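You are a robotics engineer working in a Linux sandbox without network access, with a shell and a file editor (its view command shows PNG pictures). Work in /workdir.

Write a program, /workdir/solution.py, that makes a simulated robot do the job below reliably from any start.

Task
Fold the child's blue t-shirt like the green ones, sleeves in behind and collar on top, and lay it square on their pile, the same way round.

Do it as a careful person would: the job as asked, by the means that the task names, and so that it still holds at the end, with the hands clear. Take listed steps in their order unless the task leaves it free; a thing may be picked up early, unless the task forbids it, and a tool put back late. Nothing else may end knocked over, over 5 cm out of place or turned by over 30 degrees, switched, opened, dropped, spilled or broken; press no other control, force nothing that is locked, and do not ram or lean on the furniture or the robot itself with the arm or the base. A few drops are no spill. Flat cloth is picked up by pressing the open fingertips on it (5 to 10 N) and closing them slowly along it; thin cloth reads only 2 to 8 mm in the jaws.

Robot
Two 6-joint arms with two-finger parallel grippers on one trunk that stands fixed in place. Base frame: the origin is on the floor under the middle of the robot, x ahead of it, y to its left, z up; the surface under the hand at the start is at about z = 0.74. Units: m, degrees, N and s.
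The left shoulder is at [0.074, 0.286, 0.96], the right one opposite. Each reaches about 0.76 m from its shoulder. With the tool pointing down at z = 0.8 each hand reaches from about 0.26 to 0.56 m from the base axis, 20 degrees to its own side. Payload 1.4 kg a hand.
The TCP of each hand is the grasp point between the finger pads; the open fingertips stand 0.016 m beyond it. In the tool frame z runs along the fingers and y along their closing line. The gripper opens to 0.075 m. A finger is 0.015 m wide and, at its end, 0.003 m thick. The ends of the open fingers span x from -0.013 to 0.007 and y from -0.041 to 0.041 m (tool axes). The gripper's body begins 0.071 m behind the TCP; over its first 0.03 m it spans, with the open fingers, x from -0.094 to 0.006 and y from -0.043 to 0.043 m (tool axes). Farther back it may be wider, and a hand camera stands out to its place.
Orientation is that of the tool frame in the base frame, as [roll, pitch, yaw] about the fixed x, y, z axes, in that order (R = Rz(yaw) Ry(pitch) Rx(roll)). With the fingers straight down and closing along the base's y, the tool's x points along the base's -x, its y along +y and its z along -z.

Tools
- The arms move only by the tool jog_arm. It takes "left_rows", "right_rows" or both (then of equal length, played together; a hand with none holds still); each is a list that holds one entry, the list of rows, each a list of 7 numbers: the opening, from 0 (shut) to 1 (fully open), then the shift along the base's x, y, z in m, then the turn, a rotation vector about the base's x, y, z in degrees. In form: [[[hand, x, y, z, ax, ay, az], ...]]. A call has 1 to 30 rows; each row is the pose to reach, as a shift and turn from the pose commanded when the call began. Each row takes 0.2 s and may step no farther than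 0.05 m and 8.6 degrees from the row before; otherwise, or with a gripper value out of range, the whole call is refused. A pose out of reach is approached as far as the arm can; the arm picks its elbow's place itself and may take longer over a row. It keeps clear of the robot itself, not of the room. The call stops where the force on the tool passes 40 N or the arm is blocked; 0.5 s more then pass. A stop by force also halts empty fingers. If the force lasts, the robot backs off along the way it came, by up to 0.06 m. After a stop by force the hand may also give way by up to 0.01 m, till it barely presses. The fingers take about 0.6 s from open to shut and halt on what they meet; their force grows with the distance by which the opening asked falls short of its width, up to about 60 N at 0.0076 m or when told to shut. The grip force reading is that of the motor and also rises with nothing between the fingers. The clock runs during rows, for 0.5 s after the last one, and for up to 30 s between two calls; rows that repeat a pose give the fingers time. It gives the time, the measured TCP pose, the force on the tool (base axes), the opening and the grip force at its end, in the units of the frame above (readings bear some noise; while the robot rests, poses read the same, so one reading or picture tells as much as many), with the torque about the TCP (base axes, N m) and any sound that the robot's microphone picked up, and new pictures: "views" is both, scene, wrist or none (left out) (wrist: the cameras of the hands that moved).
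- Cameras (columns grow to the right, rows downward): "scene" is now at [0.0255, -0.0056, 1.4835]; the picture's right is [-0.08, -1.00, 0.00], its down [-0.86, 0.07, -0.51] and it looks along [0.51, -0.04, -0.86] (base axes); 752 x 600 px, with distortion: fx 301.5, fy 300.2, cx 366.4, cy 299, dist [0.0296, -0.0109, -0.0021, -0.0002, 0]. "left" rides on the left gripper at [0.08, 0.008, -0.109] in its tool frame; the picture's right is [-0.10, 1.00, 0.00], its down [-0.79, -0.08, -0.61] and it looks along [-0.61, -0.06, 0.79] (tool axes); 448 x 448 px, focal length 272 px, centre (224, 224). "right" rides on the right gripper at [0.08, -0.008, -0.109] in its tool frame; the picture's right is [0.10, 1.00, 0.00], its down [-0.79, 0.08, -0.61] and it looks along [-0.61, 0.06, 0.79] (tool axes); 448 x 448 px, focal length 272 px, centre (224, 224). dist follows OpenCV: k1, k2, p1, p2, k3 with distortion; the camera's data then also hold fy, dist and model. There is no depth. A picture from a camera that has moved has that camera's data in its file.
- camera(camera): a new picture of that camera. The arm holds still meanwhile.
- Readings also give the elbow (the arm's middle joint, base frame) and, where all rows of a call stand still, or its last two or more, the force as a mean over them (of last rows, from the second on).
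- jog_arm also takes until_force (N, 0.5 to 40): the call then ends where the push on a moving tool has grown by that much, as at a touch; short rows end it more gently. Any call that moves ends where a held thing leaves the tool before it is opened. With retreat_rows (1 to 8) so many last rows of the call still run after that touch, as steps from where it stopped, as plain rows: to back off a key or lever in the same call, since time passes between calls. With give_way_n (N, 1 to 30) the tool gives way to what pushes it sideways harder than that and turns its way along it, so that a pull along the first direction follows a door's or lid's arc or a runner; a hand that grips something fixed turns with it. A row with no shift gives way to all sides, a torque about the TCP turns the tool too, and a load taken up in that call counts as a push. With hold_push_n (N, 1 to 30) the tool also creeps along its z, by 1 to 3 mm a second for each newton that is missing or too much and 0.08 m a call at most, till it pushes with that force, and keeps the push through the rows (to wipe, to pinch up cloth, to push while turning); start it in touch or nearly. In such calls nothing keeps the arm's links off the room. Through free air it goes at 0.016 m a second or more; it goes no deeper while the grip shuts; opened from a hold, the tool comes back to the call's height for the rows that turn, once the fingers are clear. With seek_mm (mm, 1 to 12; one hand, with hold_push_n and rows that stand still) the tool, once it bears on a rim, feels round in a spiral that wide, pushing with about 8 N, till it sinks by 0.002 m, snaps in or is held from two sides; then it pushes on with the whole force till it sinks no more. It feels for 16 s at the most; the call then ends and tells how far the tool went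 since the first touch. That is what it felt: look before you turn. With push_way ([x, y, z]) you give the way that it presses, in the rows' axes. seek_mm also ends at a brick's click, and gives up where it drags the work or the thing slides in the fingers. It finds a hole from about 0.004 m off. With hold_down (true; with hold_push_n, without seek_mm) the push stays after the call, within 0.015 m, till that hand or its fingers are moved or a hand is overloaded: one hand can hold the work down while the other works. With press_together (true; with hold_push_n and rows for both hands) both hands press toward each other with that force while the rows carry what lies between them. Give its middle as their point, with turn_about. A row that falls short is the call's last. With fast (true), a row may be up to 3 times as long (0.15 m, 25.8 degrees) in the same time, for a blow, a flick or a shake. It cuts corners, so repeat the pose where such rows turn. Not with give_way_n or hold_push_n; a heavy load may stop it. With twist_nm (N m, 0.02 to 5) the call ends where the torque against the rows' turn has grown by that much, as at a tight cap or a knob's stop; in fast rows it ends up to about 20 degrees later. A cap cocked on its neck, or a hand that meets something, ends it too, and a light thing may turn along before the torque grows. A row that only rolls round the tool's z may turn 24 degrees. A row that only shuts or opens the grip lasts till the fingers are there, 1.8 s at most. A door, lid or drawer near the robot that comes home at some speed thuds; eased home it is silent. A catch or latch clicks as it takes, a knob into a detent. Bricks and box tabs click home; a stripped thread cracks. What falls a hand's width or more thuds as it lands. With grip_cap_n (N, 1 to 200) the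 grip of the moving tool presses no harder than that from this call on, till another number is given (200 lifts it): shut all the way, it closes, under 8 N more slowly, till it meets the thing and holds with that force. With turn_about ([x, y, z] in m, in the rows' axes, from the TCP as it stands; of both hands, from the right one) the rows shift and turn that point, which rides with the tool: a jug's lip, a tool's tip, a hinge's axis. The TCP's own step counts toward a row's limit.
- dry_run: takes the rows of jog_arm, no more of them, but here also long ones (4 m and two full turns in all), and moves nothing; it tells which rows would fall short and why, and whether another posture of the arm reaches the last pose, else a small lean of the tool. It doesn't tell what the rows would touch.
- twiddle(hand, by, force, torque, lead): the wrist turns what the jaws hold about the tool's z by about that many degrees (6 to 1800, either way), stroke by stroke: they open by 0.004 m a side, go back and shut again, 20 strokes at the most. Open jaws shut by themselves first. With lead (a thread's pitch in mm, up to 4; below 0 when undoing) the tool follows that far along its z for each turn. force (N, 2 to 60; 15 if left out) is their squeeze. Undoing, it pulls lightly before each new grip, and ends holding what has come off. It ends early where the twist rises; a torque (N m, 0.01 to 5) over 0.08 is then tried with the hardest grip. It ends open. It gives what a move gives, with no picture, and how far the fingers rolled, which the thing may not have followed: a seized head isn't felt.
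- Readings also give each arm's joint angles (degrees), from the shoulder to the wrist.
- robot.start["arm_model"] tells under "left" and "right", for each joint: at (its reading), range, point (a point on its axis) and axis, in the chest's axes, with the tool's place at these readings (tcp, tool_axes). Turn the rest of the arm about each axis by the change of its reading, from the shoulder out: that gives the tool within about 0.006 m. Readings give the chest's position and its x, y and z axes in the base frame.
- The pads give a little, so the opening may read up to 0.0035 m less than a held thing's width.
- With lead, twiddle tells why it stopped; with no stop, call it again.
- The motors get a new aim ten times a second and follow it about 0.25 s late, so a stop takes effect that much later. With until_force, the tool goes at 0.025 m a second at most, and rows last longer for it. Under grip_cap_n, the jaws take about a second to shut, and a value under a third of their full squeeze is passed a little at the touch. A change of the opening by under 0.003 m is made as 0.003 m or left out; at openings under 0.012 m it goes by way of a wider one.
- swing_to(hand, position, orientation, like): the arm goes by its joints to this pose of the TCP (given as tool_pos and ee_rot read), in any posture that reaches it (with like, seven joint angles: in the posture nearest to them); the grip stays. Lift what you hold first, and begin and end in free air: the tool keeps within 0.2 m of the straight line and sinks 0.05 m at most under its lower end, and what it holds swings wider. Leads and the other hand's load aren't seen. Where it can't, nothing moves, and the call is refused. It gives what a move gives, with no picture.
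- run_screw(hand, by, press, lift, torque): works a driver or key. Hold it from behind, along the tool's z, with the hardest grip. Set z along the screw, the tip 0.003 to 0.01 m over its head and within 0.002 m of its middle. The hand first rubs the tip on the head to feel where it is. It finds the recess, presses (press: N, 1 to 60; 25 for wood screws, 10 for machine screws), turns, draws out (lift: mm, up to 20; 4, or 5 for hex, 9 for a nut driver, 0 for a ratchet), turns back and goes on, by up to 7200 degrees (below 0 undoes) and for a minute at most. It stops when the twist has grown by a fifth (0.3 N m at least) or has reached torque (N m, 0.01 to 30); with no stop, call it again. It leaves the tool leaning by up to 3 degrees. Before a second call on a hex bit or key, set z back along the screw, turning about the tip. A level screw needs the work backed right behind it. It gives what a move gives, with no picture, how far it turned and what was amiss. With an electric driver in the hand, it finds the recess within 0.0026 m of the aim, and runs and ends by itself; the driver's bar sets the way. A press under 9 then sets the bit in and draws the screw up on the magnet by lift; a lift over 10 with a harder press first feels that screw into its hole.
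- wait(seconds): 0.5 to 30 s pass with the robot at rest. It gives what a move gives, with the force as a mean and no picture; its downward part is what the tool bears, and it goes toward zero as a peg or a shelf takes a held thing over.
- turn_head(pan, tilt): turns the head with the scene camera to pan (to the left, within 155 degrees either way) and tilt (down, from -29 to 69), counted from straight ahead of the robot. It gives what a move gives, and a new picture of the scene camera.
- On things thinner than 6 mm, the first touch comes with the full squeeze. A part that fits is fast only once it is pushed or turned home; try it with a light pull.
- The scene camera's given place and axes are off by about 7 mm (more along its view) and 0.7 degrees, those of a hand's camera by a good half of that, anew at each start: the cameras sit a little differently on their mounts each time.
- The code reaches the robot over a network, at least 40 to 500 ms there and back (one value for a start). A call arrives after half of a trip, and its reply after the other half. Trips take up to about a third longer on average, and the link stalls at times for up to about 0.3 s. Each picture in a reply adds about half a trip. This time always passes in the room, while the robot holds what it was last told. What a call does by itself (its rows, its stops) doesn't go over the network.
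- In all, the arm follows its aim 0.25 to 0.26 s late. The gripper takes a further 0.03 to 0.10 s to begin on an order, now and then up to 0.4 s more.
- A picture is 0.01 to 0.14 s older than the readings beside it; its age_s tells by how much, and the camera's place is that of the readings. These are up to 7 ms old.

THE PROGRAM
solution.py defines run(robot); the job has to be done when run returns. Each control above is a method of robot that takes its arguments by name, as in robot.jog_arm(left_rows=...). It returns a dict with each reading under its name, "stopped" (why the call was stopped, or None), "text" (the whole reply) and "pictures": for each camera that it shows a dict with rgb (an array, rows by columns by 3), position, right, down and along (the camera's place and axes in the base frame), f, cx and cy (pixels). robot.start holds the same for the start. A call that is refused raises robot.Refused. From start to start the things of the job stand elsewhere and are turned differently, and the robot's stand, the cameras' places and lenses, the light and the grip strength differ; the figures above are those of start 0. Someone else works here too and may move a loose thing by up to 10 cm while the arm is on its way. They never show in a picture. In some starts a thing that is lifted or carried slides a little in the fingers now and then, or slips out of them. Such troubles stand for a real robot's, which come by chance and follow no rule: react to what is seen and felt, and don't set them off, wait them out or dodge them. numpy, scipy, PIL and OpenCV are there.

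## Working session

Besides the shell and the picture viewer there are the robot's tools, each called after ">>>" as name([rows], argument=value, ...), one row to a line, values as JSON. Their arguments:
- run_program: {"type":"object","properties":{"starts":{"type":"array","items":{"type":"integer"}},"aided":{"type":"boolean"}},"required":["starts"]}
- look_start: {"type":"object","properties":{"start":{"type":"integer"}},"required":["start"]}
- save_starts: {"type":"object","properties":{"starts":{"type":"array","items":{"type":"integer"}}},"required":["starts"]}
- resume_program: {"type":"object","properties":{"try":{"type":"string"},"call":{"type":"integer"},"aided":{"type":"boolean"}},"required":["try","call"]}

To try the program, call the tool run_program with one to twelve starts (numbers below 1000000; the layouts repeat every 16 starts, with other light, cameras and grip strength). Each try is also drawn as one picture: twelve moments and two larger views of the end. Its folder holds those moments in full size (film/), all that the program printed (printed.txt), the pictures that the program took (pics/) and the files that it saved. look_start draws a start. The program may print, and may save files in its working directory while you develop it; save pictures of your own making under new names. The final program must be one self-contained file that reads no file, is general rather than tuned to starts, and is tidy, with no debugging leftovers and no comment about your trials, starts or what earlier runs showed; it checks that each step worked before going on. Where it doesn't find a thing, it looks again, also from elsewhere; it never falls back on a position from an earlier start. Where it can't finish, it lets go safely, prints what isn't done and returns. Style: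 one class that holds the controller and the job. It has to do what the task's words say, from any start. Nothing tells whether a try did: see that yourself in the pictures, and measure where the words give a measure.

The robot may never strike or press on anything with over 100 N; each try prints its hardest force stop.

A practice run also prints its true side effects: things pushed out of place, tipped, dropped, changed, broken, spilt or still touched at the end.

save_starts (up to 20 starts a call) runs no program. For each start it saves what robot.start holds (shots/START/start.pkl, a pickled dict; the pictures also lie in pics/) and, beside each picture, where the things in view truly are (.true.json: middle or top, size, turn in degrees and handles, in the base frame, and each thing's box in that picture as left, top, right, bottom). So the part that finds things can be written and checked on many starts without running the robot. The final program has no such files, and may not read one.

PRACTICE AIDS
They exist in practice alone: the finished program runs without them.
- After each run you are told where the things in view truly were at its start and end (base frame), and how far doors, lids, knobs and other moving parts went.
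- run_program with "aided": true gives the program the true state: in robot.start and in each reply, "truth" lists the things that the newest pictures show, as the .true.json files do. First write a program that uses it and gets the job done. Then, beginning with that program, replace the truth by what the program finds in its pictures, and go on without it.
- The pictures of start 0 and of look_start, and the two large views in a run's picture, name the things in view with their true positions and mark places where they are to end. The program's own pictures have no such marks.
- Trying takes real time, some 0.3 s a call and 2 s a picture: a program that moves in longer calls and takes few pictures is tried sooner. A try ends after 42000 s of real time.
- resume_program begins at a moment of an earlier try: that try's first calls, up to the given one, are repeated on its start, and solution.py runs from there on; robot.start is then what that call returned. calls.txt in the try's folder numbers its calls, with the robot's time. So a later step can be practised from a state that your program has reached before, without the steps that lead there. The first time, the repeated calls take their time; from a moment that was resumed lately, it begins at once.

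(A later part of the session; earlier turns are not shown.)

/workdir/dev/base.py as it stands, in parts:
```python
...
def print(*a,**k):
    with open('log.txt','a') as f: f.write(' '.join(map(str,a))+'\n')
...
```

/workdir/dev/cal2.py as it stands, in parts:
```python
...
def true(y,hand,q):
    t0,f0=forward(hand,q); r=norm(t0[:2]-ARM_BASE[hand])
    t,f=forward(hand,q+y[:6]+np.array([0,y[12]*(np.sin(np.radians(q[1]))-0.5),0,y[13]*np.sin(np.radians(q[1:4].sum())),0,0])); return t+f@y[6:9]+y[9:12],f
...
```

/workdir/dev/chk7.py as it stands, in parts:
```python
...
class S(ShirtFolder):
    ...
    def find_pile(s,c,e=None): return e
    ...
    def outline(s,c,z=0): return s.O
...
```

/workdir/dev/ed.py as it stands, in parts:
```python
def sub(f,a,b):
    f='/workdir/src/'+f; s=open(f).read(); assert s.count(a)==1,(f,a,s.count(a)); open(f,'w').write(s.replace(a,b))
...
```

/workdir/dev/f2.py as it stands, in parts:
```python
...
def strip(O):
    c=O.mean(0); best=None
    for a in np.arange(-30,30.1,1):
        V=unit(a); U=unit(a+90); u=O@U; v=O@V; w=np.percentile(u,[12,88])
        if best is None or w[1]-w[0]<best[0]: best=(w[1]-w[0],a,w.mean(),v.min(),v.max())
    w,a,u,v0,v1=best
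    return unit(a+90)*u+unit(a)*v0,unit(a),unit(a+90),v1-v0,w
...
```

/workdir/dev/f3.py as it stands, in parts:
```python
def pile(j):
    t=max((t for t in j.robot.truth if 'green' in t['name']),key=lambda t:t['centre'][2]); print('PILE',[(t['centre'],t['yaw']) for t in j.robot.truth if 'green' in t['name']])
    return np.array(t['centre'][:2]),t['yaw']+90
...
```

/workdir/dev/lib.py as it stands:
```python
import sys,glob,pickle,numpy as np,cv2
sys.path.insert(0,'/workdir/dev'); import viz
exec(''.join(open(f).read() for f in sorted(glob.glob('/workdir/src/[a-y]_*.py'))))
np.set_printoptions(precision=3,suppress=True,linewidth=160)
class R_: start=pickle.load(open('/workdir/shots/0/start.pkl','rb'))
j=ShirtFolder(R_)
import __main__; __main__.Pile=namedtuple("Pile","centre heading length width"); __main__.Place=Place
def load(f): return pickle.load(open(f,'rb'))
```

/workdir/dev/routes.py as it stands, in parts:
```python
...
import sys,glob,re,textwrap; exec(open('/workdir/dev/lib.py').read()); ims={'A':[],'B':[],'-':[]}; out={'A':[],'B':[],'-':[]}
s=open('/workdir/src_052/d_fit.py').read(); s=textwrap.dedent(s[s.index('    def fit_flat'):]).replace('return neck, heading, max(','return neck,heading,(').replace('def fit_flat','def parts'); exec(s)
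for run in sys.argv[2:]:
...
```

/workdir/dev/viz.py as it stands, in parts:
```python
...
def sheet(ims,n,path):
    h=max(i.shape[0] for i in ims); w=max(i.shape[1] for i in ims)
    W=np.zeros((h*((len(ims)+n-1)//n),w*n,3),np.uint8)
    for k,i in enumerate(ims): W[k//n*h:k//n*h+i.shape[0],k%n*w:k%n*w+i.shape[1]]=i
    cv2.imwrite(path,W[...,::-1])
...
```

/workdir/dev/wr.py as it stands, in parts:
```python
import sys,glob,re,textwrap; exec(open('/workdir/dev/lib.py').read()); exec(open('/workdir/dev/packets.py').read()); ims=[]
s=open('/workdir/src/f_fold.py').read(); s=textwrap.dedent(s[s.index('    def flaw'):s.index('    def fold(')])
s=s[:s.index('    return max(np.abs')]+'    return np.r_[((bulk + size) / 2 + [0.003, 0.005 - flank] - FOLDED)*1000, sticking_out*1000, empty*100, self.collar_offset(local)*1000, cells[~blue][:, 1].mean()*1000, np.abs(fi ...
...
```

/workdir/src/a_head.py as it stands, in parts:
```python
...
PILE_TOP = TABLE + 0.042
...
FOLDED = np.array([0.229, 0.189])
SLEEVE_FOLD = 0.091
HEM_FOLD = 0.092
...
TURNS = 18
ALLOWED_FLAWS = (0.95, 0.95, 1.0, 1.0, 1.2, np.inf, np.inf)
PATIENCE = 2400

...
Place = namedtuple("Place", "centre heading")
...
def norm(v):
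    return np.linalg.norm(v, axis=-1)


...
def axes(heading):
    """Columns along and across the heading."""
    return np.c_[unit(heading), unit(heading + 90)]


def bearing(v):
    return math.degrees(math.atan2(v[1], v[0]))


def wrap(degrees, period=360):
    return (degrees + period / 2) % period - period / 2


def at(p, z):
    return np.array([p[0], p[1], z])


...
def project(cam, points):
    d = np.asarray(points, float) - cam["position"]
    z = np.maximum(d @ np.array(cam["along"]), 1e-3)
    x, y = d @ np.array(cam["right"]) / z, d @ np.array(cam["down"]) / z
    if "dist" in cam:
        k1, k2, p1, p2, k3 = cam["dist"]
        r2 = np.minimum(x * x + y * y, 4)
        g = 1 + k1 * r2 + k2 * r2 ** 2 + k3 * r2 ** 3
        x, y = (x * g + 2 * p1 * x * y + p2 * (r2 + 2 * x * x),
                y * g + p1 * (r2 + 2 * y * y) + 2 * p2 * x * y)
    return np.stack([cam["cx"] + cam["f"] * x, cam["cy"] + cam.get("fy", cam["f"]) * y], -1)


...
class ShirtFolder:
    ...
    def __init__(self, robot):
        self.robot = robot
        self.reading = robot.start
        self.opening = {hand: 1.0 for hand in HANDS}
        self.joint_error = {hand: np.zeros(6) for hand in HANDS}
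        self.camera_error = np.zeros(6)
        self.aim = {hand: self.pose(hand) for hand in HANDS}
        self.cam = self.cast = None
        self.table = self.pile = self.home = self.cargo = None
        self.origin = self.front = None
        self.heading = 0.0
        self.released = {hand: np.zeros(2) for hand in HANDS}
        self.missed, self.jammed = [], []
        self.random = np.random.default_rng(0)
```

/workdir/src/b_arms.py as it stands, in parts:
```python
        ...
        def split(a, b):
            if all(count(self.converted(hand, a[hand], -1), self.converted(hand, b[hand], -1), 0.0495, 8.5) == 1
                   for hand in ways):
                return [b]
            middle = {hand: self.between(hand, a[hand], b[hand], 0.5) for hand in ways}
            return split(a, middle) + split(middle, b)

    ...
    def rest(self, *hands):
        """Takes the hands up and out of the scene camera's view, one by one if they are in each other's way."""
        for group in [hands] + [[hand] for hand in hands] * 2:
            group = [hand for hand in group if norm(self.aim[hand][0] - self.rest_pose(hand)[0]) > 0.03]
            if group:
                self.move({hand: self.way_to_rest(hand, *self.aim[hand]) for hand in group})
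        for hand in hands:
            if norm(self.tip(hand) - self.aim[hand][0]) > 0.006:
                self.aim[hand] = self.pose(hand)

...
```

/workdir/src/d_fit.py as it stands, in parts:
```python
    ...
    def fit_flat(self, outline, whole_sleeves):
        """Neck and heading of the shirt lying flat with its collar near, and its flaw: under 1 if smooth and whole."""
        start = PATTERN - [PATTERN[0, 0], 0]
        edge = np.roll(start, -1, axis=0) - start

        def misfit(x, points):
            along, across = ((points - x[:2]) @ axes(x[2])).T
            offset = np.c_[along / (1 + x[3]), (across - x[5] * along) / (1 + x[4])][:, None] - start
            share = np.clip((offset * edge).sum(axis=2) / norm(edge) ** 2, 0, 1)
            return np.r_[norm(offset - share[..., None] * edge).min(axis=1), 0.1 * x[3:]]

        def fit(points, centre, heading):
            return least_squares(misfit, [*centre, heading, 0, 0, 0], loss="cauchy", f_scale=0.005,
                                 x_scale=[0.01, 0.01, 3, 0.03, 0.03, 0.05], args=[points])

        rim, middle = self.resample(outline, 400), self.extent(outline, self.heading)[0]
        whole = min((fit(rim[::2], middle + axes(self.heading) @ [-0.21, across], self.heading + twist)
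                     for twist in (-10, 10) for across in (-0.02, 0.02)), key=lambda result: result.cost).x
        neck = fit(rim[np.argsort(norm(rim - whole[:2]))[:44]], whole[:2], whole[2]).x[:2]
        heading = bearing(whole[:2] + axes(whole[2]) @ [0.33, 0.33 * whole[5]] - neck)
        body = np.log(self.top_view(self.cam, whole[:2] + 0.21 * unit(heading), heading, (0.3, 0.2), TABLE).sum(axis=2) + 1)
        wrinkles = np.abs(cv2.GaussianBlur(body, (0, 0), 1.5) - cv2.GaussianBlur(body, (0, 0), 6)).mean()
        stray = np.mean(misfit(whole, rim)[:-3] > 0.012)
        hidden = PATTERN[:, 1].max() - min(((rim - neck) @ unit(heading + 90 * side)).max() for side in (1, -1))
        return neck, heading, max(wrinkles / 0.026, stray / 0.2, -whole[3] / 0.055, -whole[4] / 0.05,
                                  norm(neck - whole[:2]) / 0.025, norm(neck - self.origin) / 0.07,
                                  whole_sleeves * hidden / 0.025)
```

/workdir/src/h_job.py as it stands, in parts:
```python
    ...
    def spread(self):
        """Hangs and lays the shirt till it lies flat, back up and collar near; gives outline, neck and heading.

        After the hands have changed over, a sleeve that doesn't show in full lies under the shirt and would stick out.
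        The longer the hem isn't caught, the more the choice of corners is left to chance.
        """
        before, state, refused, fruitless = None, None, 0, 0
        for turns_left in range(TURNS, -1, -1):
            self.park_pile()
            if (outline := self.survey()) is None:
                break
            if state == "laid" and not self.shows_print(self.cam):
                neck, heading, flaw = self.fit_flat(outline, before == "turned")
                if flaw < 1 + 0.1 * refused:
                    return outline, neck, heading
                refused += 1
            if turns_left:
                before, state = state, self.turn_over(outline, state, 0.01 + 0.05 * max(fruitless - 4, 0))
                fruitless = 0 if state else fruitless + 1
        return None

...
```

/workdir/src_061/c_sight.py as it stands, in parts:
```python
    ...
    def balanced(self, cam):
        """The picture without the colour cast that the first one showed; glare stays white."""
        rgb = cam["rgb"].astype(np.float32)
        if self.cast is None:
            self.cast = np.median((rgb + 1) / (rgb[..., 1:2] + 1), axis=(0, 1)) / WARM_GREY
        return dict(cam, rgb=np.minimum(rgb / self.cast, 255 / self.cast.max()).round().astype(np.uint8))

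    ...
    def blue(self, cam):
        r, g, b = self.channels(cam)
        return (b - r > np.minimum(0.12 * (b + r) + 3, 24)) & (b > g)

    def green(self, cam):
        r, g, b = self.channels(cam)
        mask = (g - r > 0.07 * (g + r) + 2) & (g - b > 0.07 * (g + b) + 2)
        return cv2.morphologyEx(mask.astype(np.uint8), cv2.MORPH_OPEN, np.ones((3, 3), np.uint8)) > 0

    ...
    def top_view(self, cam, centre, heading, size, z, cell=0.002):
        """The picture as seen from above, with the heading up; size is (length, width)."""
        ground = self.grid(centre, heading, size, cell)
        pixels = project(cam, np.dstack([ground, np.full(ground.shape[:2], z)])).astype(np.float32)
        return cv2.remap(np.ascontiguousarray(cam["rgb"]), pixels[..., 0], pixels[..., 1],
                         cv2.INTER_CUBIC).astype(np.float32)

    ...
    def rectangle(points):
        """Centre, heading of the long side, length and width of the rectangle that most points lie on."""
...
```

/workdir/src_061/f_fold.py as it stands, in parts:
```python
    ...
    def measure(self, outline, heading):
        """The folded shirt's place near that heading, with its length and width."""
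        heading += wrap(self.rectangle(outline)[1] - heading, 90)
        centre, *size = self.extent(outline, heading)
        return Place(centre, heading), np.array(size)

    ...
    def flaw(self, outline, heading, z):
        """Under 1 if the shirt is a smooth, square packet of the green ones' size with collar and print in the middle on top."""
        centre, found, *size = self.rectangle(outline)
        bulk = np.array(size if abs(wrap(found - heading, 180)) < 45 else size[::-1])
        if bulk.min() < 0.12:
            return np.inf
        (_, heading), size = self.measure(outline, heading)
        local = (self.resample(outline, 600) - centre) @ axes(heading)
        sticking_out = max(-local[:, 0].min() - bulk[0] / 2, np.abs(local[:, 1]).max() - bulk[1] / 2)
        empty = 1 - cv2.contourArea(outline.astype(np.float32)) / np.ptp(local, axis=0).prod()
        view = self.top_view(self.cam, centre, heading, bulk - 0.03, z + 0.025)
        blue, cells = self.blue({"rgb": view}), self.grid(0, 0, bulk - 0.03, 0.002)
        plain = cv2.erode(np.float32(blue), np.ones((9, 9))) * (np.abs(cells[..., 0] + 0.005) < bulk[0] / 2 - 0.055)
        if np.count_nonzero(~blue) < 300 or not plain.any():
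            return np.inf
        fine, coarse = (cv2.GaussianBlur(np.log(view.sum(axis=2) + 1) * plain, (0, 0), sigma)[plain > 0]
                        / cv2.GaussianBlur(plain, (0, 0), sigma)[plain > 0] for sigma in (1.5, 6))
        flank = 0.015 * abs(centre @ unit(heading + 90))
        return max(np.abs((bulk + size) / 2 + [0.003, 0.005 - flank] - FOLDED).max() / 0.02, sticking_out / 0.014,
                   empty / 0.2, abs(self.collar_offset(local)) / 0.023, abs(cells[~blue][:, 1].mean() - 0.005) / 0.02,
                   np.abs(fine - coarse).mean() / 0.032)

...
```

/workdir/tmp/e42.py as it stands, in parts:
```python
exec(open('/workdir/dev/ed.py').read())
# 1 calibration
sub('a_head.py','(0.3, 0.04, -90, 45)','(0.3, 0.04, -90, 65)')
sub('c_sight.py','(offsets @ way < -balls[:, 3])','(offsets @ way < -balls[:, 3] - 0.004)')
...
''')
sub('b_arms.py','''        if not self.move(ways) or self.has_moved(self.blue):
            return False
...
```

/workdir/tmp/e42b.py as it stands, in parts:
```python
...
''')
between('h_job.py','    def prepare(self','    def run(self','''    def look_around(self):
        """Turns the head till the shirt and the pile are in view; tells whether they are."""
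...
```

View /workdir/tmp/r.png

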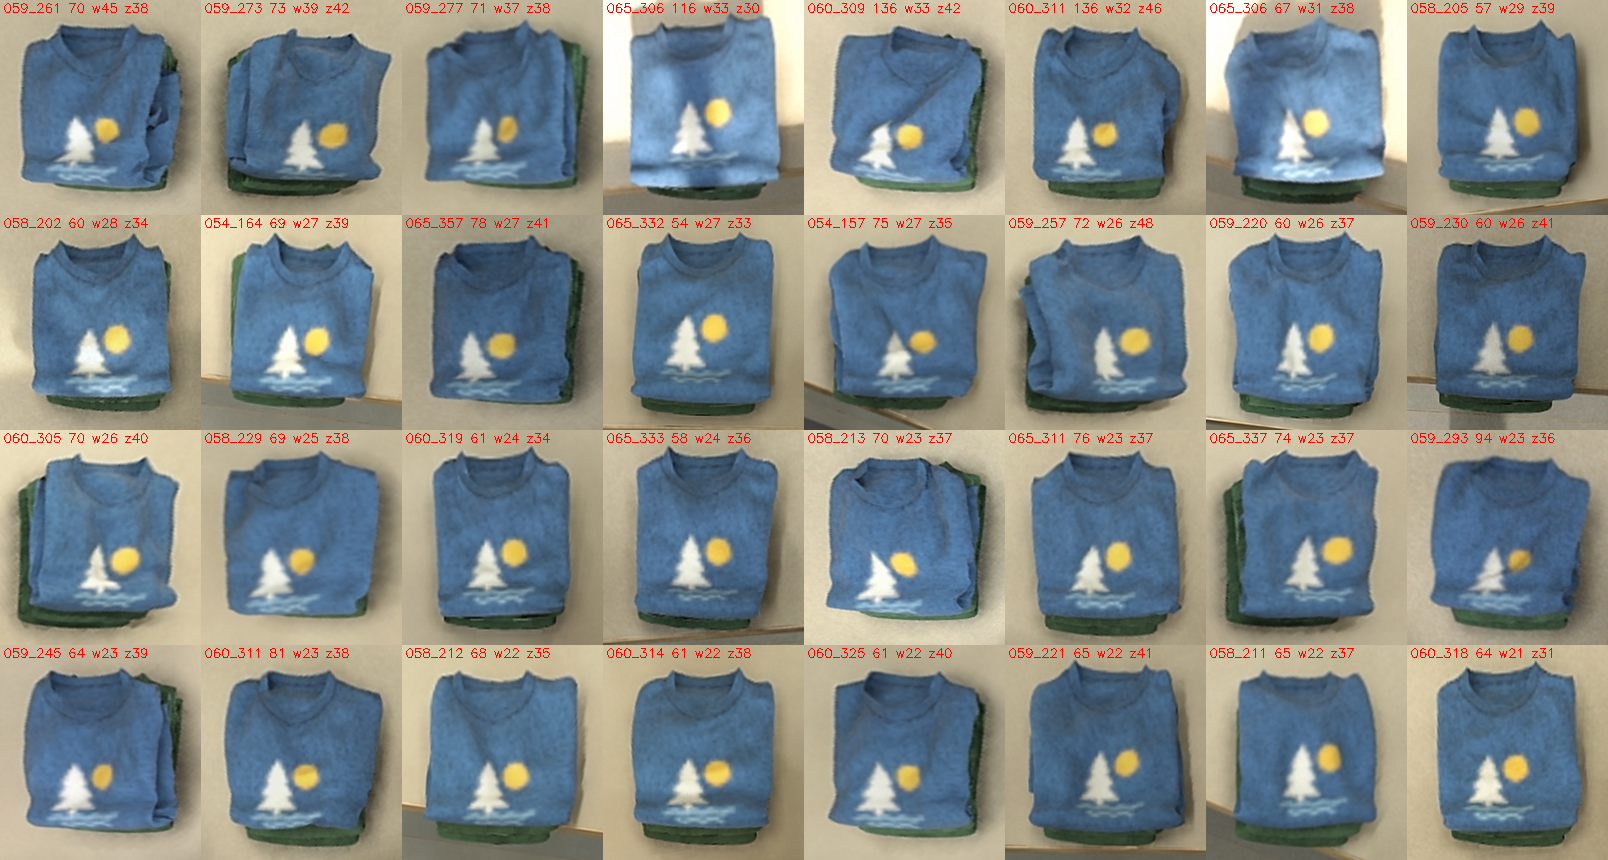

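```bash
cd /workdir; cat > tmp/e.py <<'E'
exec(open('/workdir/dev/ed.py').read())
sub('a_head.py','SLEEVE_FOLD = 0.091','SLEEVE_FOLD = 0.088')
sub('a_head.py','(0.95, 0.95, 1.0, 1.0, 1.2, np.inf, np.inf)','(1.0, 1.0, 1.0, 1.1, 1.1, 1.2, np.inf, np.inf)')
sub('a_head.py','PATIENCE = 2400','PATIENCE = 2700')
sub('a_head.py','        self.missed, self.jammed = [], []\n','        self.missed, self.jammed = [], []\n        self.refused_lays = 0\n')
sub('f_fold.py','.mean() / 0.032','.mean() / 0.035')
sub('d_fit.py','wrinkles / 0.026','wrinkles / 0.028')
sub('b_arms.py','for hand in hands] * 2','for hand in hands] * 4')
sub('h_job.py','before, state, refused, fruitless = None, None, 0, 0','before, state, fruitless = None, None, 0')
sub('h_job.py','''                if flaw < 1 + 0.1 * refused:
                    return outline, neck, heading
                refused += 1
''','''                if flaw < 1 + 0.1 * self.refused_lays:
                    self.refused_lays = 0
                    return outline, neck, heading
                self.refused_lays += 1
''')
E
cat dev/ed.py; python tmp/e.py
cat > dev/final.py <<'E'
import glob
parts=[open(f).read().strip('\n') for f in sorted(glob.glob('/workdir/src/[a-z]_*.py'))]
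open('/workdir/solution.py','w').write('\n\n'.join(parts[:-1])+'\n\n\n'+parts[-1]+'\n')
E
python dev/final.py; python -m pyflakes solution.py 2>&1 | head; python -c "import solution"; awk 'length>130' solution.py | wc -l; grep -n -B2 -A2 '# ------' solution.py | head -70; tail -8 solution.py; cp -r src src_066
```

```text
def sub(f,a,b):
    f='/workdir/src/'+f; s=open(f).read(); assert s.count(a)==1,(f,a,s.count(a)); open(f,'w').write(s.replace(a,b))
def between(f,a,b,new):
    f='/workdir/src/'+f; s=open(f).read(); i=s.index(a); k=s.index(b,i) if b else len(s); open(f,'w').write(s[:i]+new+s[k:])
python3.13: No module named pyflakes
1
141-        self.random = np.random.default_rng(0)
142-
143:    # ---------------------------------------------------------------- arm model
144-
145-    @staticmethod
--
228-        return tip + np.clip([ahead, 0, up], 0, 0.02) * (tip[2] > TABLE + 0.005)
229-
230:    # ---------------------------------------------------------------- moving
231-
232-    def pose(self, hand):
--
408-        self.rest(*sweeps)
409-
410:    # ---------------------------------------------------------------- seeing
411-
412-    @staticmethod
--
657-        self.aim = {hand: self.converted(hand, self.aim[hand], 1) for hand in HANDS}
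658-
659:    # ---------------------------------------------------------------- reading the shirt's outline
660-
661-    @staticmethod
--
810-                                  whole_sleeves * hidden / 0.025)
811-
812:    # ---------------------------------------------------------------- spreading the shirt out
813-
814-    def choose_workplace(self):
--
997-        return None
998-
999:    # ---------------------------------------------------------------- folding
1000-
1001-    def farthest(self, outline, neck, heading, way, reach):
--
1159-        return None
1160-
1161:    # ---------------------------------------------------------------- the pile
1162-
1163-    def sight_pile(self, expected):
--
1438-        return max(edges.max() / 0.017, -edges.min() / 0.027, askew / 8)
1439-
1440:    # ---------------------------------------------------------------- the job
1441-
1442-    def look_around(self):
            self.put_down()
        self.rest(*HANDS)
        for line in undone:
            print("Not done:", line)


def run(robot):
    ShirtFolder(robot).run()
```

>>> run_program(starts=[1008,1009,1010,1011,1012,1013,1014,1015,1016,1017,1018,1019])

```text
start 1008: the program ran to its end; ended at 409 s after 195 calls; force stops 0; side effects: none; picture: runs/066_start1008/film.png
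truly, at the start (base frame, m): blue t-shirt middle [0.461, -0.023, 0.766], its own corners (two of the hem, then the upper outer ends) [[0.478, -0.031, 0.741], [0.449, 0.029, 0.741], [0.431, 0.067, 0.745], [0.52, -0.102, 0.741]], the middle of its top edge [0.471, 0.092, 0.741], 24% lying open; folded green t-shirt middle [0.497, -0.509, 0.771], turned -76.0 degrees; folded green t-shirt middle [0.496, -0.5, 0.75], turned -78.0 degrees
truly, at the end (base frame, m): blue t-shirt middle [0.452, -0.521, 0.796], its own corners (two of the hem, then the upper outer ends) [[0.495, -0.502, 0.789], [0.492, -0.51, 0.799], [0.517, -0.582, 0.789], [0.463, -0.5, 0.793]], the middle of its top edge [0.577, -0.468, 0.783], 30% lying open; folded green t-shirt middle [0.472, -0.511, 0.771], turned -70.0 degrees; folded green t-shirt middle [0.47, -0.504, 0.75], turned -71.0 degrees

start 1009: the program ran to its end; ended at 622 s after 264 calls; force stops 0; side effects: none; picture: runs/066_start1009/film.png
truly, at the start (base frame, m): blue t-shirt middle [0.412, -0.279, 0.766], its own corners (two of the hem, then the upper outer ends) [[0.421, -0.296, 0.741], [0.435, -0.23, 0.741], [0.443, -0.189, 0.745], [0.412, -0.378, 0.741]], the middle of its top edge [0.49, -0.194, 0.741], 24% lying open; folded green t-shirt middle [0.137, -0.625, 0.771], turned -134.0 degrees; folded green t-shirt middle [0.138, -0.622, 0.75], turned -137.0 degrees
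truly, at the end (base frame, m): blue t-shirt middle [0.143, -0.612, 0.798], its own corners (two of the hem, then the upper outer ends) [[0.211, -0.671, 0.791], [0.101, -0.675, 0.802], [0.096, -0.633, 0.798], [0.121, -0.663, 0.818]], the middle of its top edge [0.218, -0.706, 0.783], 28% lying open; folded green t-shirt middle [0.14, -0.621, 0.771], turned -150.0 degrees; folded green t-shirt middle [0.147, -0.622, 0.75], turned -152.0 degrees

start 1010: the program ran to its end; ended at 470 s after 227 calls; force stops 0; side effects: none; picture: runs/066_start1010/film.png
truly, at the start (base frame, m): blue t-shirt middle [0.554, -0.13, 0.766], its own corners (two of the hem, then the upper outer ends) [[0.568, -0.143, 0.741], [0.559, -0.077, 0.741], [0.553, -0.035, 0.745], [0.586, -0.224, 0.741]], the middle of its top edge [0.599, -0.024, 0.741], 24% lying open; folded green t-shirt middle [0.497, -0.482, 0.771], turned -81.0 degrees; folded green t-shirt middle [0.497, -0.474, 0.75], turned -84.0 degrees
truly, at the end (base frame, m): blue t-shirt middle [0.487, -0.5, 0.794], its own corners (two of the hem, then the upper outer ends) [[0.531, -0.464, 0.789], [0.538, -0.494, 0.79], [0.488, -0.478, 0.788], [0.555, -0.533, 0.798]], the middle of its top edge [0.609, -0.457, 0.775], 29% lying open; folded green t-shirt middle [0.493, -0.491, 0.771], turned -66.0 degrees; folded green t-shirt middle [0.496, -0.486, 0.75], turned -71.0 degrees

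start 1011: the program ran to its end; ended at 486 s after 238 calls; force stops 0; side effects: none; picture: runs/066_start1011/film.png
truly, at the start (base frame, m): blue t-shirt middle [0.488, 0.094, 0.766], its own corners (two of the hem, then the upper outer ends) [[0.507, 0.096, 0.741], [0.452, 0.134, 0.741], [0.418, 0.158, 0.745], [0.579, 0.054, 0.741]], the middle of its top edge [0.441, 0.199, 0.741], 24% lying open; folded green t-shirt middle [0.538, -0.32, 0.771], turned -96.0 degrees; folded green t-shirt middle [0.536, -0.322, 0.75], turned -98.0 degrees
truly, at the end (base frame, m): blue t-shirt middle [0.506, -0.307, 0.796], its own corners (two of the hem, then the upper outer ends) [[0.561, -0.334, 0.788], [0.542, -0.376, 0.796], [0.567, -0.3, 0.794], [0.507, -0.359, 0.809]], the middle of its top edge [0.628, -0.339, 0.783], 29% lying open; folded green t-shirt middle [0.525, -0.315, 0.771], turned -109.0 degrees

start 1012: the program ran to its end; ended at 441 s after 212 calls; force stops 0; side effects: none; picture: runs/066_start1012/film.png
truly, at the start (base frame, m): blue t-shirt middle [0.497, 0.095, 0.766], its own corners (two of the hem, then the upper outer ends) [[0.516, 0.095, 0.741], [0.462, 0.136, 0.741], [0.429, 0.161, 0.745], [0.586, 0.051, 0.741]], the middle of its top edge [0.453, 0.201, 0.741], 24% lying open; folded green t-shirt middle [0.49, -0.297, 0.771], turned -93.0 degrees; folded green t-shirt middle [0.488, -0.296, 0.75], turned -96.0 degrees
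truly, at the end (base frame, m): blue t-shirt middle [0.461, -0.297, 0.796], its own corners (two of the hem, then the upper outer ends) [[0.515, -0.292, 0.791], [0.521, -0.345, 0.79], [0.502, -0.381, 0.784], [0.49, -0.332, 0.796]], the middle of its top edge [0.591, -0.29, 0.783], 28% lying open; folded green t-shirt middle [0.477, -0.293, 0.771], turned -87.0 degrees

start 1013: the program ran to its end; ended at 574 s after 267 calls; force stops 0; side effects: none; picture: runs/066_start1013/film.png
truly, at the start (base frame, m): blue t-shirt middle [0.461, 0.237, 0.766], its own corners (two of the hem, then the upper outer ends) [[0.477, 0.247, 0.741], [0.411, 0.257, 0.741], [0.369, 0.263, 0.745], [0.56, 0.242, 0.741]], the middle of its top edge [0.372, 0.31, 0.741], 24% lying open
truly, at the end (base frame, m): blue t-shirt middle [0.684, -0.046, 0.796], its own corners (two of the hem, then the upper outer ends) [[0.673, 0.017, 0.796], [0.695, 0.002, 0.796], [0.717, -0.051, 0.79], [0.717, -0.034, 0.806]], the middle of its top edge [0.73, 0.079, 0.783], 31% lying open

start 1014: the program ran to its end; ended at 500 s after 249 calls; force stops 0; side effects: none; picture: runs/066_start1014/film.png
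truly, at the start (base frame, m): blue t-shirt middle [0.497, -0.086, 0.766], its own corners (two of the hem, then the upper outer ends) [[0.516, -0.085, 0.741], [0.461, -0.046, 0.741], [0.427, -0.022, 0.745], [0.588, -0.126, 0.741]], the middle of its top edge [0.45, 0.019, 0.741], 24% lying open; folded green t-shirt middle [0.505, -0.413, 0.771], turned -108.0 degrees; folded green t-shirt middle [0.503, -0.409, 0.75], turned -110.0 degrees
truly, at the end (base frame, m): blue t-shirt middle [0.478, -0.4, 0.796], its own corners (two of the hem, then the upper outer ends) [[0.533, -0.433, 0.789], [0.518, -0.423, 0.801], [0.535, -0.412, 0.798], [0.474, -0.421, 0.794]], the middle of its top edge [0.592, -0.467, 0.783], 30% lying open; folded green t-shirt middle [0.495, -0.412, 0.771], turned -124.0 degrees; folded green t-shirt middle [0.493, -0.409, 0.75], turned -123.0 degrees

start 1015: the program ran to its end; ended at 672 s after 301 calls; force stops 0; side effects: none; picture: runs/066_start1015/film.png
truly, at the start (base frame, m): blue t-shirt middle [0.445, -0.035, 0.766], its own corners (two of the hem, then the upper outer ends) [[0.462, -0.044, 0.741], [0.435, 0.018, 0.741], [0.417, 0.056, 0.745], [0.503, -0.116, 0.741]], the middle of its top edge [0.458, 0.079, 0.741], 24% lying open; folded green t-shirt middle [0.48, -0.357, 0.771], turned -86.0 degrees; folded green t-shirt middle [0.481, -0.352, 0.75], turned -89.0 degrees
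truly, at the end (base frame, m): blue t-shirt middle [0.449, -0.365, 0.797], its own corners (two of the hem, then the upper outer ends) [[0.479, -0.354, 0.796], [0.515, -0.349, 0.791], [0.48, -0.366, 0.792], [0.493, -0.395, 0.802]], the middle of its top edge [0.569, -0.329, 0.783], 28% lying open; folded green t-shirt middle [0.464, -0.357, 0.771], turned -72.0 degrees; folded green t-shirt middle [0.464, -0.351, 0.75], turned -75.0 degrees

start 1016: the program ran to its end; ended at 469 s after 205 calls; force stops 0; side effects: none; picture: runs/066_start1016/film.png
truly, at the start (base frame, m): blue t-shirt middle [0.513, -0.131, 0.766], its own corners (two of the hem, then the upper outer ends) [[0.531, -0.136, 0.741], [0.491, -0.083, 0.741], [0.465, -0.049, 0.745], [0.588, -0.196, 0.741]], the middle of its top edge [0.499, -0.017, 0.741], 24% lying open; folded green t-shirt middle [0.503, -0.494, 0.771], turned -92.0 degrees; folded green t-shirt middle [0.501, -0.493, 0.75], turned -94.0 degrees
truly, at the end (base frame, m): blue t-shirt middle [0.465, -0.494, 0.796], its own corners (two of the hem, then the upper outer ends) [[0.509, -0.462, 0.789], [0.522, -0.499, 0.786], [0.487, -0.522, 0.797], [0.489, -0.408, 0.788]], the middle of its top edge [0.596, -0.478, 0.783], 31% lying open; folded green t-shirt middle [0.482, -0.494, 0.771], turned -81.0 degrees; folded green t-shirt middle [0.483, -0.484, 0.75], turned -84.0 degrees

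start 1017: the program ran to its end; ended at 440 s after 209 calls; force stops 0; side effects: none; picture: runs/066_start1017/film.png
truly, at the start (base frame, m): blue t-shirt middle [0.454, -0.022, 0.766], its own corners (two of the hem, then the upper outer ends) [[0.472, -0.027, 0.741], [0.432, 0.027, 0.741], [0.407, 0.06, 0.745], [0.527, -0.089, 0.741]], the middle of its top edge [0.442, 0.092, 0.741], 24% lying open; folded green t-shirt middle [0.462, -0.37, 0.771], turned -86.0 degrees; folded green t-shirt middle [0.462, -0.365, 0.75], turned -89.0 degrees
truly, at the end (base frame, m): blue t-shirt middle [0.455, -0.359, 0.796], its own corners (two of the hem, then the upper outer ends) [[0.493, -0.349, 0.791], [0.515, -0.353, 0.791], [0.495, -0.417, 0.791], [0.449, -0.261, 0.783]], the middle of its top edge [0.581, -0.323, 0.783], 29% lying open; folded green t-shirt middle [0.473, -0.342, 0.771], turned -76.0 degrees; folded green t-shirt middle [0.471, -0.332, 0.75], turned -69.0 degrees

start 1018: the program ran to its end; ended at 452 s after 231 calls; force stops 0; side effects: none; picture: runs/066_start1018/film.png
truly, at the start (base frame, m): blue t-shirt middle [0.413, -0.151, 0.766], its own corners (two of the hem, then the upper outer ends) [[0.43, -0.157, 0.741], [0.395, -0.1, 0.741], [0.373, -0.065, 0.745], [0.48, -0.223, 0.741]], the middle of its top edge [0.41, -0.036, 0.741], 24% lying open; folded green t-shirt middle [0.451, -0.463, 0.771], turned -85.0 degrees; folded green t-shirt middle [0.451, -0.457, 0.75], turned -87.0 degrees
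truly, at the end (base frame, m): blue t-shirt middle [0.438, -0.472, 0.794], its own corners (two of the hem, then the upper outer ends) [[0.48, -0.449, 0.785], [0.486, -0.488, 0.787], [0.49, -0.493, 0.789], [0.437, -0.46, 0.787]], the middle of its top edge [0.569, -0.433, 0.781], 33% lying open; folded green t-shirt middle [0.457, -0.47, 0.771], turned -78.0 degrees; folded green t-shirt middle [0.458, -0.458, 0.75], turned -80.0 degrees

start 1019: the program ran to its end; ended at 362 s after 187 calls; force stops 0; side effects: none; picture: runs/066_start1019/film.png
truly, at the start (base frame, m): blue t-shirt middle [0.527, -0.16, 0.766], its own corners (two of the hem, then the upper outer ends) [[0.546, -0.164, 0.741], [0.504, -0.112, 0.741], [0.478, -0.079, 0.745], [0.603, -0.224, 0.741]], the middle of its top edge [0.511, -0.046, 0.741], 24% lying open; folded green t-shirt middle [0.421, -0.469, 0.771], turned -88.0 degrees; folded green t-shirt middle [0.42, -0.465, 0.75], turned -90.0 degrees
truly, at the end (base frame, m): blue t-shirt middle [0.413, -0.48, 0.796], its own corners (two of the hem, then the upper outer ends) [[0.473, -0.442, 0.793], [0.464, -0.489, 0.795], [0.446, -0.517, 0.79], [0.459, -0.508, 0.808]], the middle of its top edge [0.534, -0.454, 0.783], 29% lying open; folded green t-shirt middle [0.421, -0.473, 0.771], turned -81.0 degrees; folded green t-shirt middle [0.428, -0.466, 0.75], turned -87.0 degrees
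```

```bash
cd /workdir; cp solution.py solution_066.py; ls runs/066_start1017 runs/066_start1017/film; ls runs/066_start1017/pics | tail -5; tail -n3 runs/066_*/printed.txt; tail -8 runs/066_start1017/calls.txt | cut -c1-200
```

```text
runs/066_start1017:
calls.txt
film
film.png
pics
printed.txt
solution.py

runs/066_start1017/film:
00_0s.png
01_36s.png
02_76s.png
03_144s.png
04_207s.png
05_238s.png
06_290s.png
07_335s.png
08_360s.png
09_383s.png
10_422s.png
11_440s.png
212_scene.png
222_scene.json
222_scene.png
223_scene.json
223_scene.png
==> runs/066_start1008/printed.txt <==

==> runs/066_start1009/printed.txt <==

==> runs/066_start1010/printed.txt <==

==> runs/066_start1011/printed.txt <==

==> runs/066_start1012/printed.txt <==

==> runs/066_start1013/printed.txt <==

==> runs/066_start1014/printed.txt <==

==> runs/066_start1015/printed.txt <==

==> runs/066_start1016/printed.txt <==

==> runs/066_start1017/printed.txt <==

==> runs/066_start1018/printed.txt <==

==> runs/066_start1019/printed.txt <==
202 430.8 s jog_arm
203 432.0 s jog_arm
204 433.4 s jog_arm
205 434.7 s jog_arm
206 436.6 s jog_arm
207 439.2 s jog_arm
208 439.4 s camera
209 440.0 s camera
```

View /workdir/runs/066_start1017/film.png

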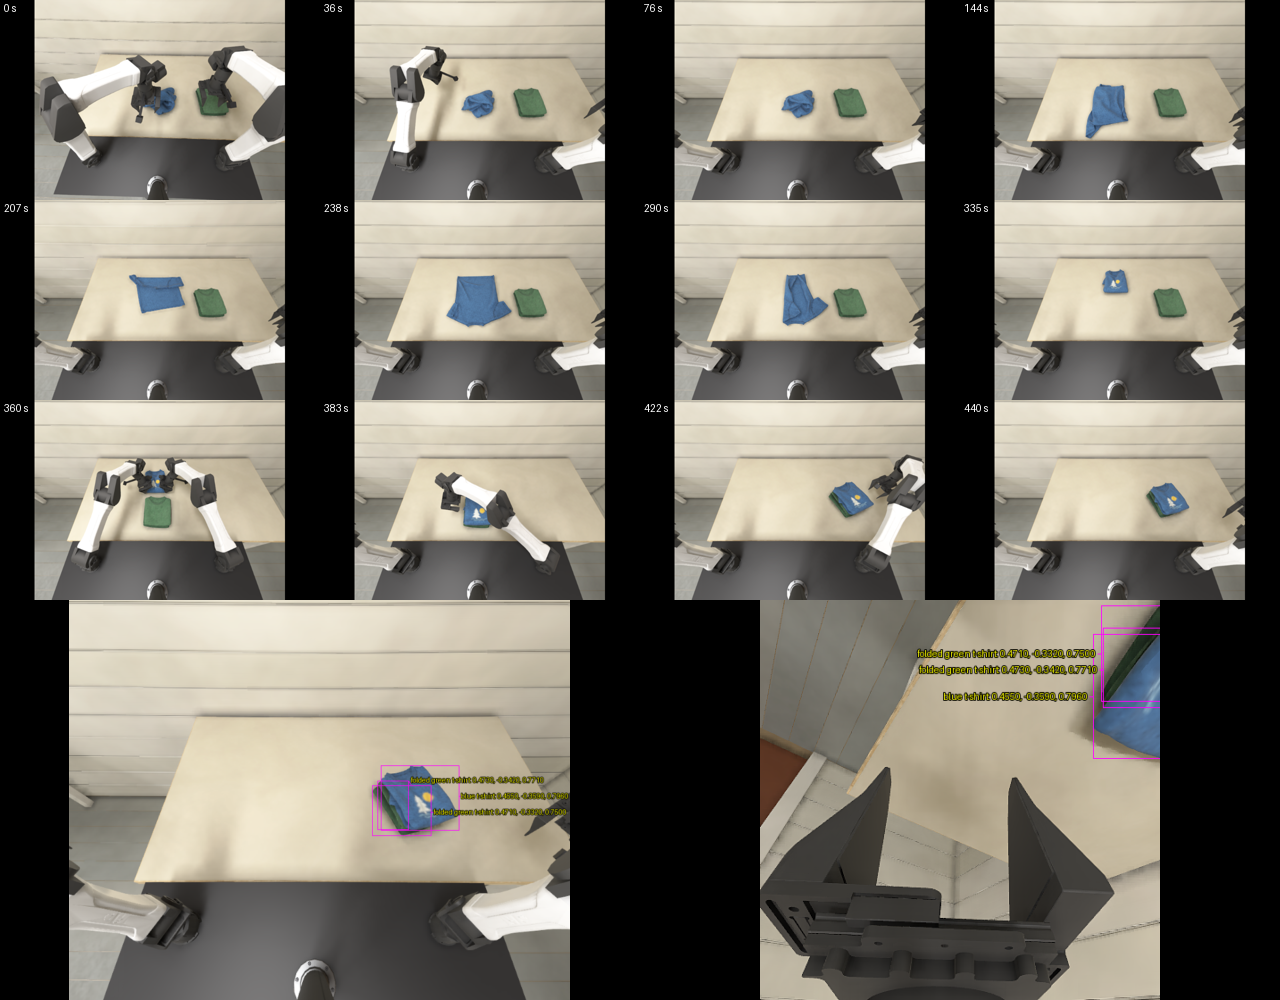

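```bash
cd /workdir; cat > dev/truth066.txt <<'E'
1008 .497 -.509 -76 | .452 -.521 .577 -.468 | .472 -.511 -70
1009 .137 -.625 -134 | .143 -.612 .218 -.706 | .14 -.621 -150
1010 .497 -.482 -81 | .487 -.5 .609 -.457 | .493 -.491 -66
1011 .538 -.32 -96 | .506 -.307 .628 -.339 | .525 -.315 -109
1012 .49 -.297 -93 | .461 -.297 .591 -.29 | .477 -.293 -87
1013 .667 -.056 -16 | .684 -.046 .73 .079 |
1014 .505 -.413 -108 | .478 -.4 .592 -.467 | .495 -.412 -124
1015 .48 -.357 -86 | .449 -.365 .569 -.329 | .464 -.357 -72
1016 .503 -.494 -92 | .465 -.494 .596 -.478 | .482 -.494 -81
1017 .462 -.37 -86 | .455 -.359 .581 -.323 | .473 -.342 -76
1018 .451 -.463 -85 | .438 -.472 .569 -.433 | .457 -.47 -78
1019 .421 -.469 -88 | .413 -.48 .534 -.454 | .421 -.473 -81
E
cat > dev/judge.py <<'E'
"""judge.py RUN: end states of unaided tries against the true pile"""
import sys,glob,json; exec(open('/workdir/dev/lib.py').read()); ims=[]; raw=[]
run=sys.argv[1]
def pic(f):
    c=viz.load(f); return j.balanced({k:(np.array(v) if k in('position','right','down','along') else v) for k,v in c.items()})
for l in open(f'/workdir/dev/truth{run}.txt'):
    a,b,g=[np.array(x.split(),float) for x in l.split('|')]; s=int(a[0]); F=sorted(glob.glob(f'/workdir/runs/{run}_start{s}/pics/*scene.png'),key=lambda f:int(f.split('/')[-1].split('_')[0])); j.cast=None
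    last=pic(F[-1]); same=[f for f in F[:40] if norm(np.array(json.load(open(f[:-3]+'json'))['along'])-last['along'])<0.003]
    first=max((pic(f) for f in same[:24]),key=lambda c:j.green(c).sum()) if s%16==1 else pic(same[0])
    P=j.find_pile(first); shift=a[1:3]-P.centre; last['position']=last['position']+at(shift,0)
    if s%16==1:
        o=pic(F[-2]); last['rgb']=np.where((j.green(o)|j.blue(o))[...,None],o['rgb'],last['rgb'])
    j.cam=last; j.pile=Place(g[:2],g[2]+90) if len(g) else j.find_pile(last,Place(b[:2]+0.12*(b[2:]-b[:2]),bearing(b[2:]-b[:2])))
    O=[j.outline(last,PILE_TOP+z) for z in(0.005,0.018)]; A=axes(j.pile.heading); loc=(np.array(O)-j.pile.centre)@A
    e=np.c_[loc.max(1),-loc.min(1)].min(0)-np.tile(FOLDED/2,2); Om=j.outline(last,PILE_TOP+0.012)
    print(s,'cam',np.round(shift*1000),'edges F L B R',np.round(e*1000),'size',np.round((e[:2]+e[2:])*1000),'askew',round(j.measure(O[0],j.pile.heading)[0].heading-j.pile.heading),'true mid',np.round((b[:2]-j.pile.centre)@A*1000),'neck',np.round((b[2:]-j.pile.centre)@A*1000),'flaw %.2f'%j.flaw(Om,j.pile.heading,PILE_TOP),'home',round(norm(j.pile.centre-a[1:3])*1000),round(wrap(j.pile.heading-90-a[3])))
    im=np.ascontiguousarray(j.top_view(last,*j.pile,(0.36,0.36),PILE_TOP+0.01,0.36/399.5).clip(0,255).astype(np.uint8)); h=(FOLDED/2/0.36*400).astype(int)
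    cv2.rectangle(im,(200-h[1],200-h[0]),(200+h[1],200+h[0]),(255,0,0),1); cv2.putText(im,str(s),(3,14),0,.55,(255,0,0),1)
    n=(b[2:]-j.pile.centre)@A/0.36*400; cv2.circle(im,(int(200-n[1]),int(200-n[0])),3,(255,0,255),-1); ims.append(im)
viz.sheet(ims,4,'/workdir/tmp/r.png')
E
python dev/judge.py 066
```

```text
1008 cam [-7. -9.] edges F L B R [ 0. -2.  6. 13.] size [ 7. 11.] askew 3 true mid [-22.  -3.] neck [113.   4.] flaw 0.74 home 25 6
1009 cam [ -3. -12.] edges F L B R [ -1.   6. -20.  -4.] size [-22.   1.] askew 2 true mid [-6.  7.] neck [113.  25.] flaw 0.74 home 5 -16
1010 cam [ 13. -16.] edges F L B R [-5. -2. -7.  4.] size [-12.   1.] askew -3 true mid [-9. -6.] neck [120. -16.] flaw 0.90 home 10 15
1011 cam [21.  4.] edges F L B R [-13.   4.  -1.  -2.] size [-14.   2.] askew -4 true mid [-21.   1.] neck [105.  11.] flaw 0.65 home 14 -13
1012 cam [-3.  9.] edges F L B R [-3. -2.  1.  0.] size [-1. -2.] askew -1 true mid [-16.  -3.] neck [114.  -3.] flaw 0.55 home 14 6
1013 cam [12.  2.] edges F L B R [-10.  19.  16.   4.] size [ 6. 22.] askew 7 true mid [-28.  -0.] neck [102.  30.] flaw 0.90 home 47 -17
1014 cam [-8. -9.] edges F L B R [-13.  -5.   1.  -2.] size [-11.  -7.] askew 1 true mid [-21.   0.] neck [111.   9.] flaw 0.56 home 10 -16
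1015 cam [-3.  5.] edges F L B R [-8.  0. -5. 15.] size [-14.  15.] askew -1 true mid [-17.  -3.] neck [109.  -6.] flaw 1.28 home 16 14
1016 cam [-9. -8.] edges F L B R [-0. -1.  2.  9.] size [2. 8.] askew 0 true mid [-17.   3.] neck [115.  -2.] flaw 0.59 home 21 11
1017 cam [-6. -3.] edges F L B R [-1. -6.  6. 13.] size [5. 7.] askew 4 true mid [-22. -12.] neck [109.  -8.] flaw 0.80 home 30 10
1018 cam [2. 9.] edges F L B R [ 7. 10.  9.  9.] size [16. 19.] askew 1 true mid [-19.   2.] neck [117.  13.] flaw 1.02 home 9 7
1019 cam [  5. -17.] edges F L B R [ 1. -2. -4.  8.] size [-3.  5.] askew 1 true mid [-9. -6.] neck [115.   1.] flaw 0.56 home 4 7
```

View /workdir/tmp/r.png

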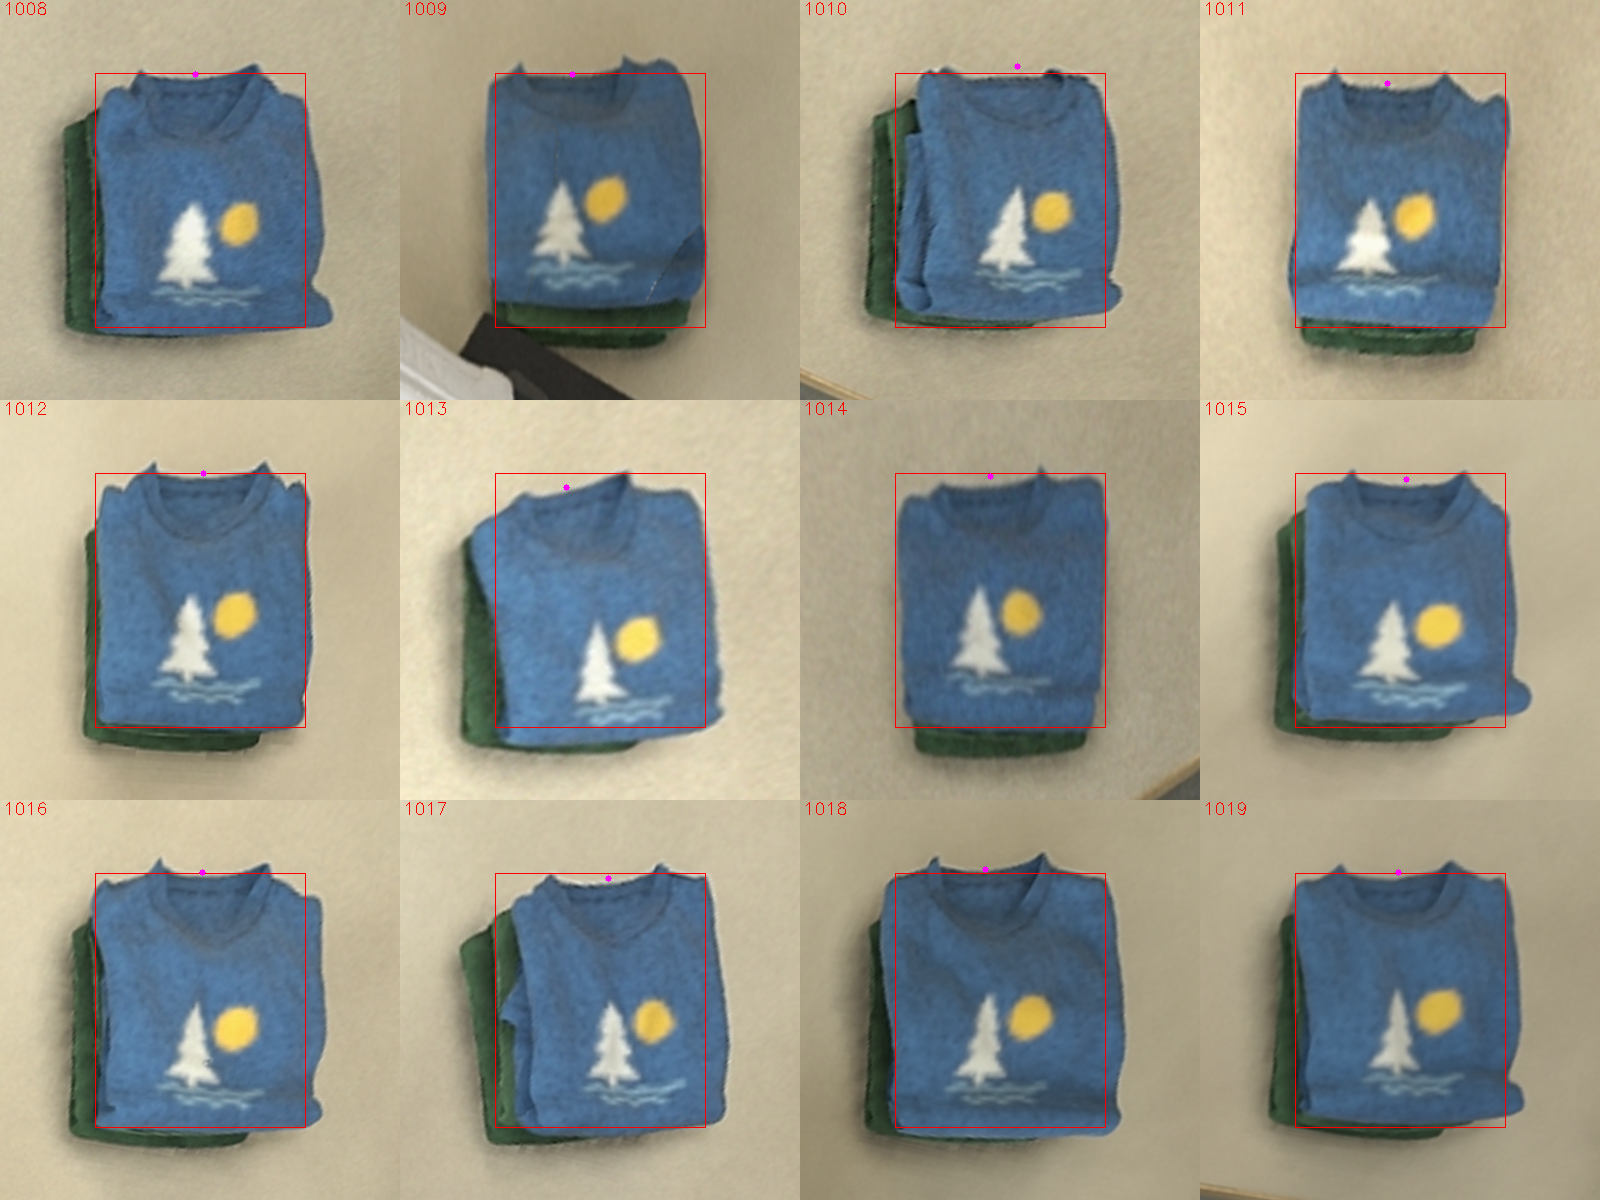

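```bash
cd /workdir; cat shots/0/pics/*scene*.true.json | head -c 2500; echo; python - <<'E'
import glob,json,collections
S=collections.Counter()
for f in glob.glob('/workdir/shots/*/pics/*.true.json'):
    t=json.load(open(f)); t=t['things'] if isinstance(t,dict) else t
    for u in t:
        if 'green' in u['name']: S[str(u.get('size'))]+=1
print(S)
E
cat > tmp/g.py <<'E'
exec(open('/workdir/dev/lib.py').read()); ims=[]
for d in sorted(glob.glob('/workdir/runs/065_*'))[:12]:
    best=None
    for f in sorted(glob.glob(d+'/p*_stack.pkl')):
        c=load(f); G=sorted([t for t in c['truth'] if 'green' in t['name']],key=lambda t:-t['centre'][2]); B=[t for t in c['truth'] if 'blue' in t['name']][0]
        if G and abs(G[0]['centre'][1])<0.15 and B['centre'][2]<0.77: best=c,G[0],B
    if not best: continue
    c,g,B=best; print(d[-3:],'table top_z',B['top_z'],B['lies_open'])
    im=np.ascontiguousarray(j.top_view(c,np.array(g['centre'][:2]),g['yaw']+90,(0.36,0.36),PILE_TOP-0.006,0.36/399.5).clip(0,255).astype(np.uint8)); h=(FOLDED/2/0.36*400).astype(int)
    cv2.rectangle(im,(200-h[1],200-h[0]),(200+h[1],200+h[0]),(255,0,0),1); ims.append(im)
ims=ims[:6]+[cv2.resize(cv2.imread(f'/workdir/shots/{s}/pics/000_right.png')[...,::-1],(400,400)) for s in(3,4)]
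viz.sheet(ims,4,'/workdir/tmp/r.png')
E
python tmp/g.py
```

```text
{"time_s": 0.0, "things": [{"name": "blue t-shirt", "centre": [0.461, -0.023, 0.766], "corners": [[0.391, -0.095, 0.771], [0.552, -0.123, 0.747], [0.505, 0.083, 0.748], [0.353, 0.023, 0.745]], "top_z": 0.813, "own_corners": [[0.478, -0.031, 0.741], [0.449, 0.029, 0.741], [0.431, 0.067, 0.745], [0.52, -0.102, 0.741]], "lies_open": 0.24, "neck": [0.471, 0.092, 0.741], "box": [326, 264, 398, 333]}, {"name": "folded green t-shirt", "centre": [0.497, -0.509, 0.771], "size": [0.189, 0.229, 0.021], "yaw": -76.0, "tilt": 0, "foot_top_z": [0.761, 0.782], "box": [514, 238, 577, 305]}, {"name": "folded green t-shirt", "centre": [0.496, -0.5, 0.75], "size": [0.189, 0.229, 0.021], "yaw": -78.0, "tilt": 0, "foot_top_z": [0.738, 0.762], "box": [494, 274, 572, 313]}]}
Counter({'[0.189, 0.229, 0.021]': 531})
```

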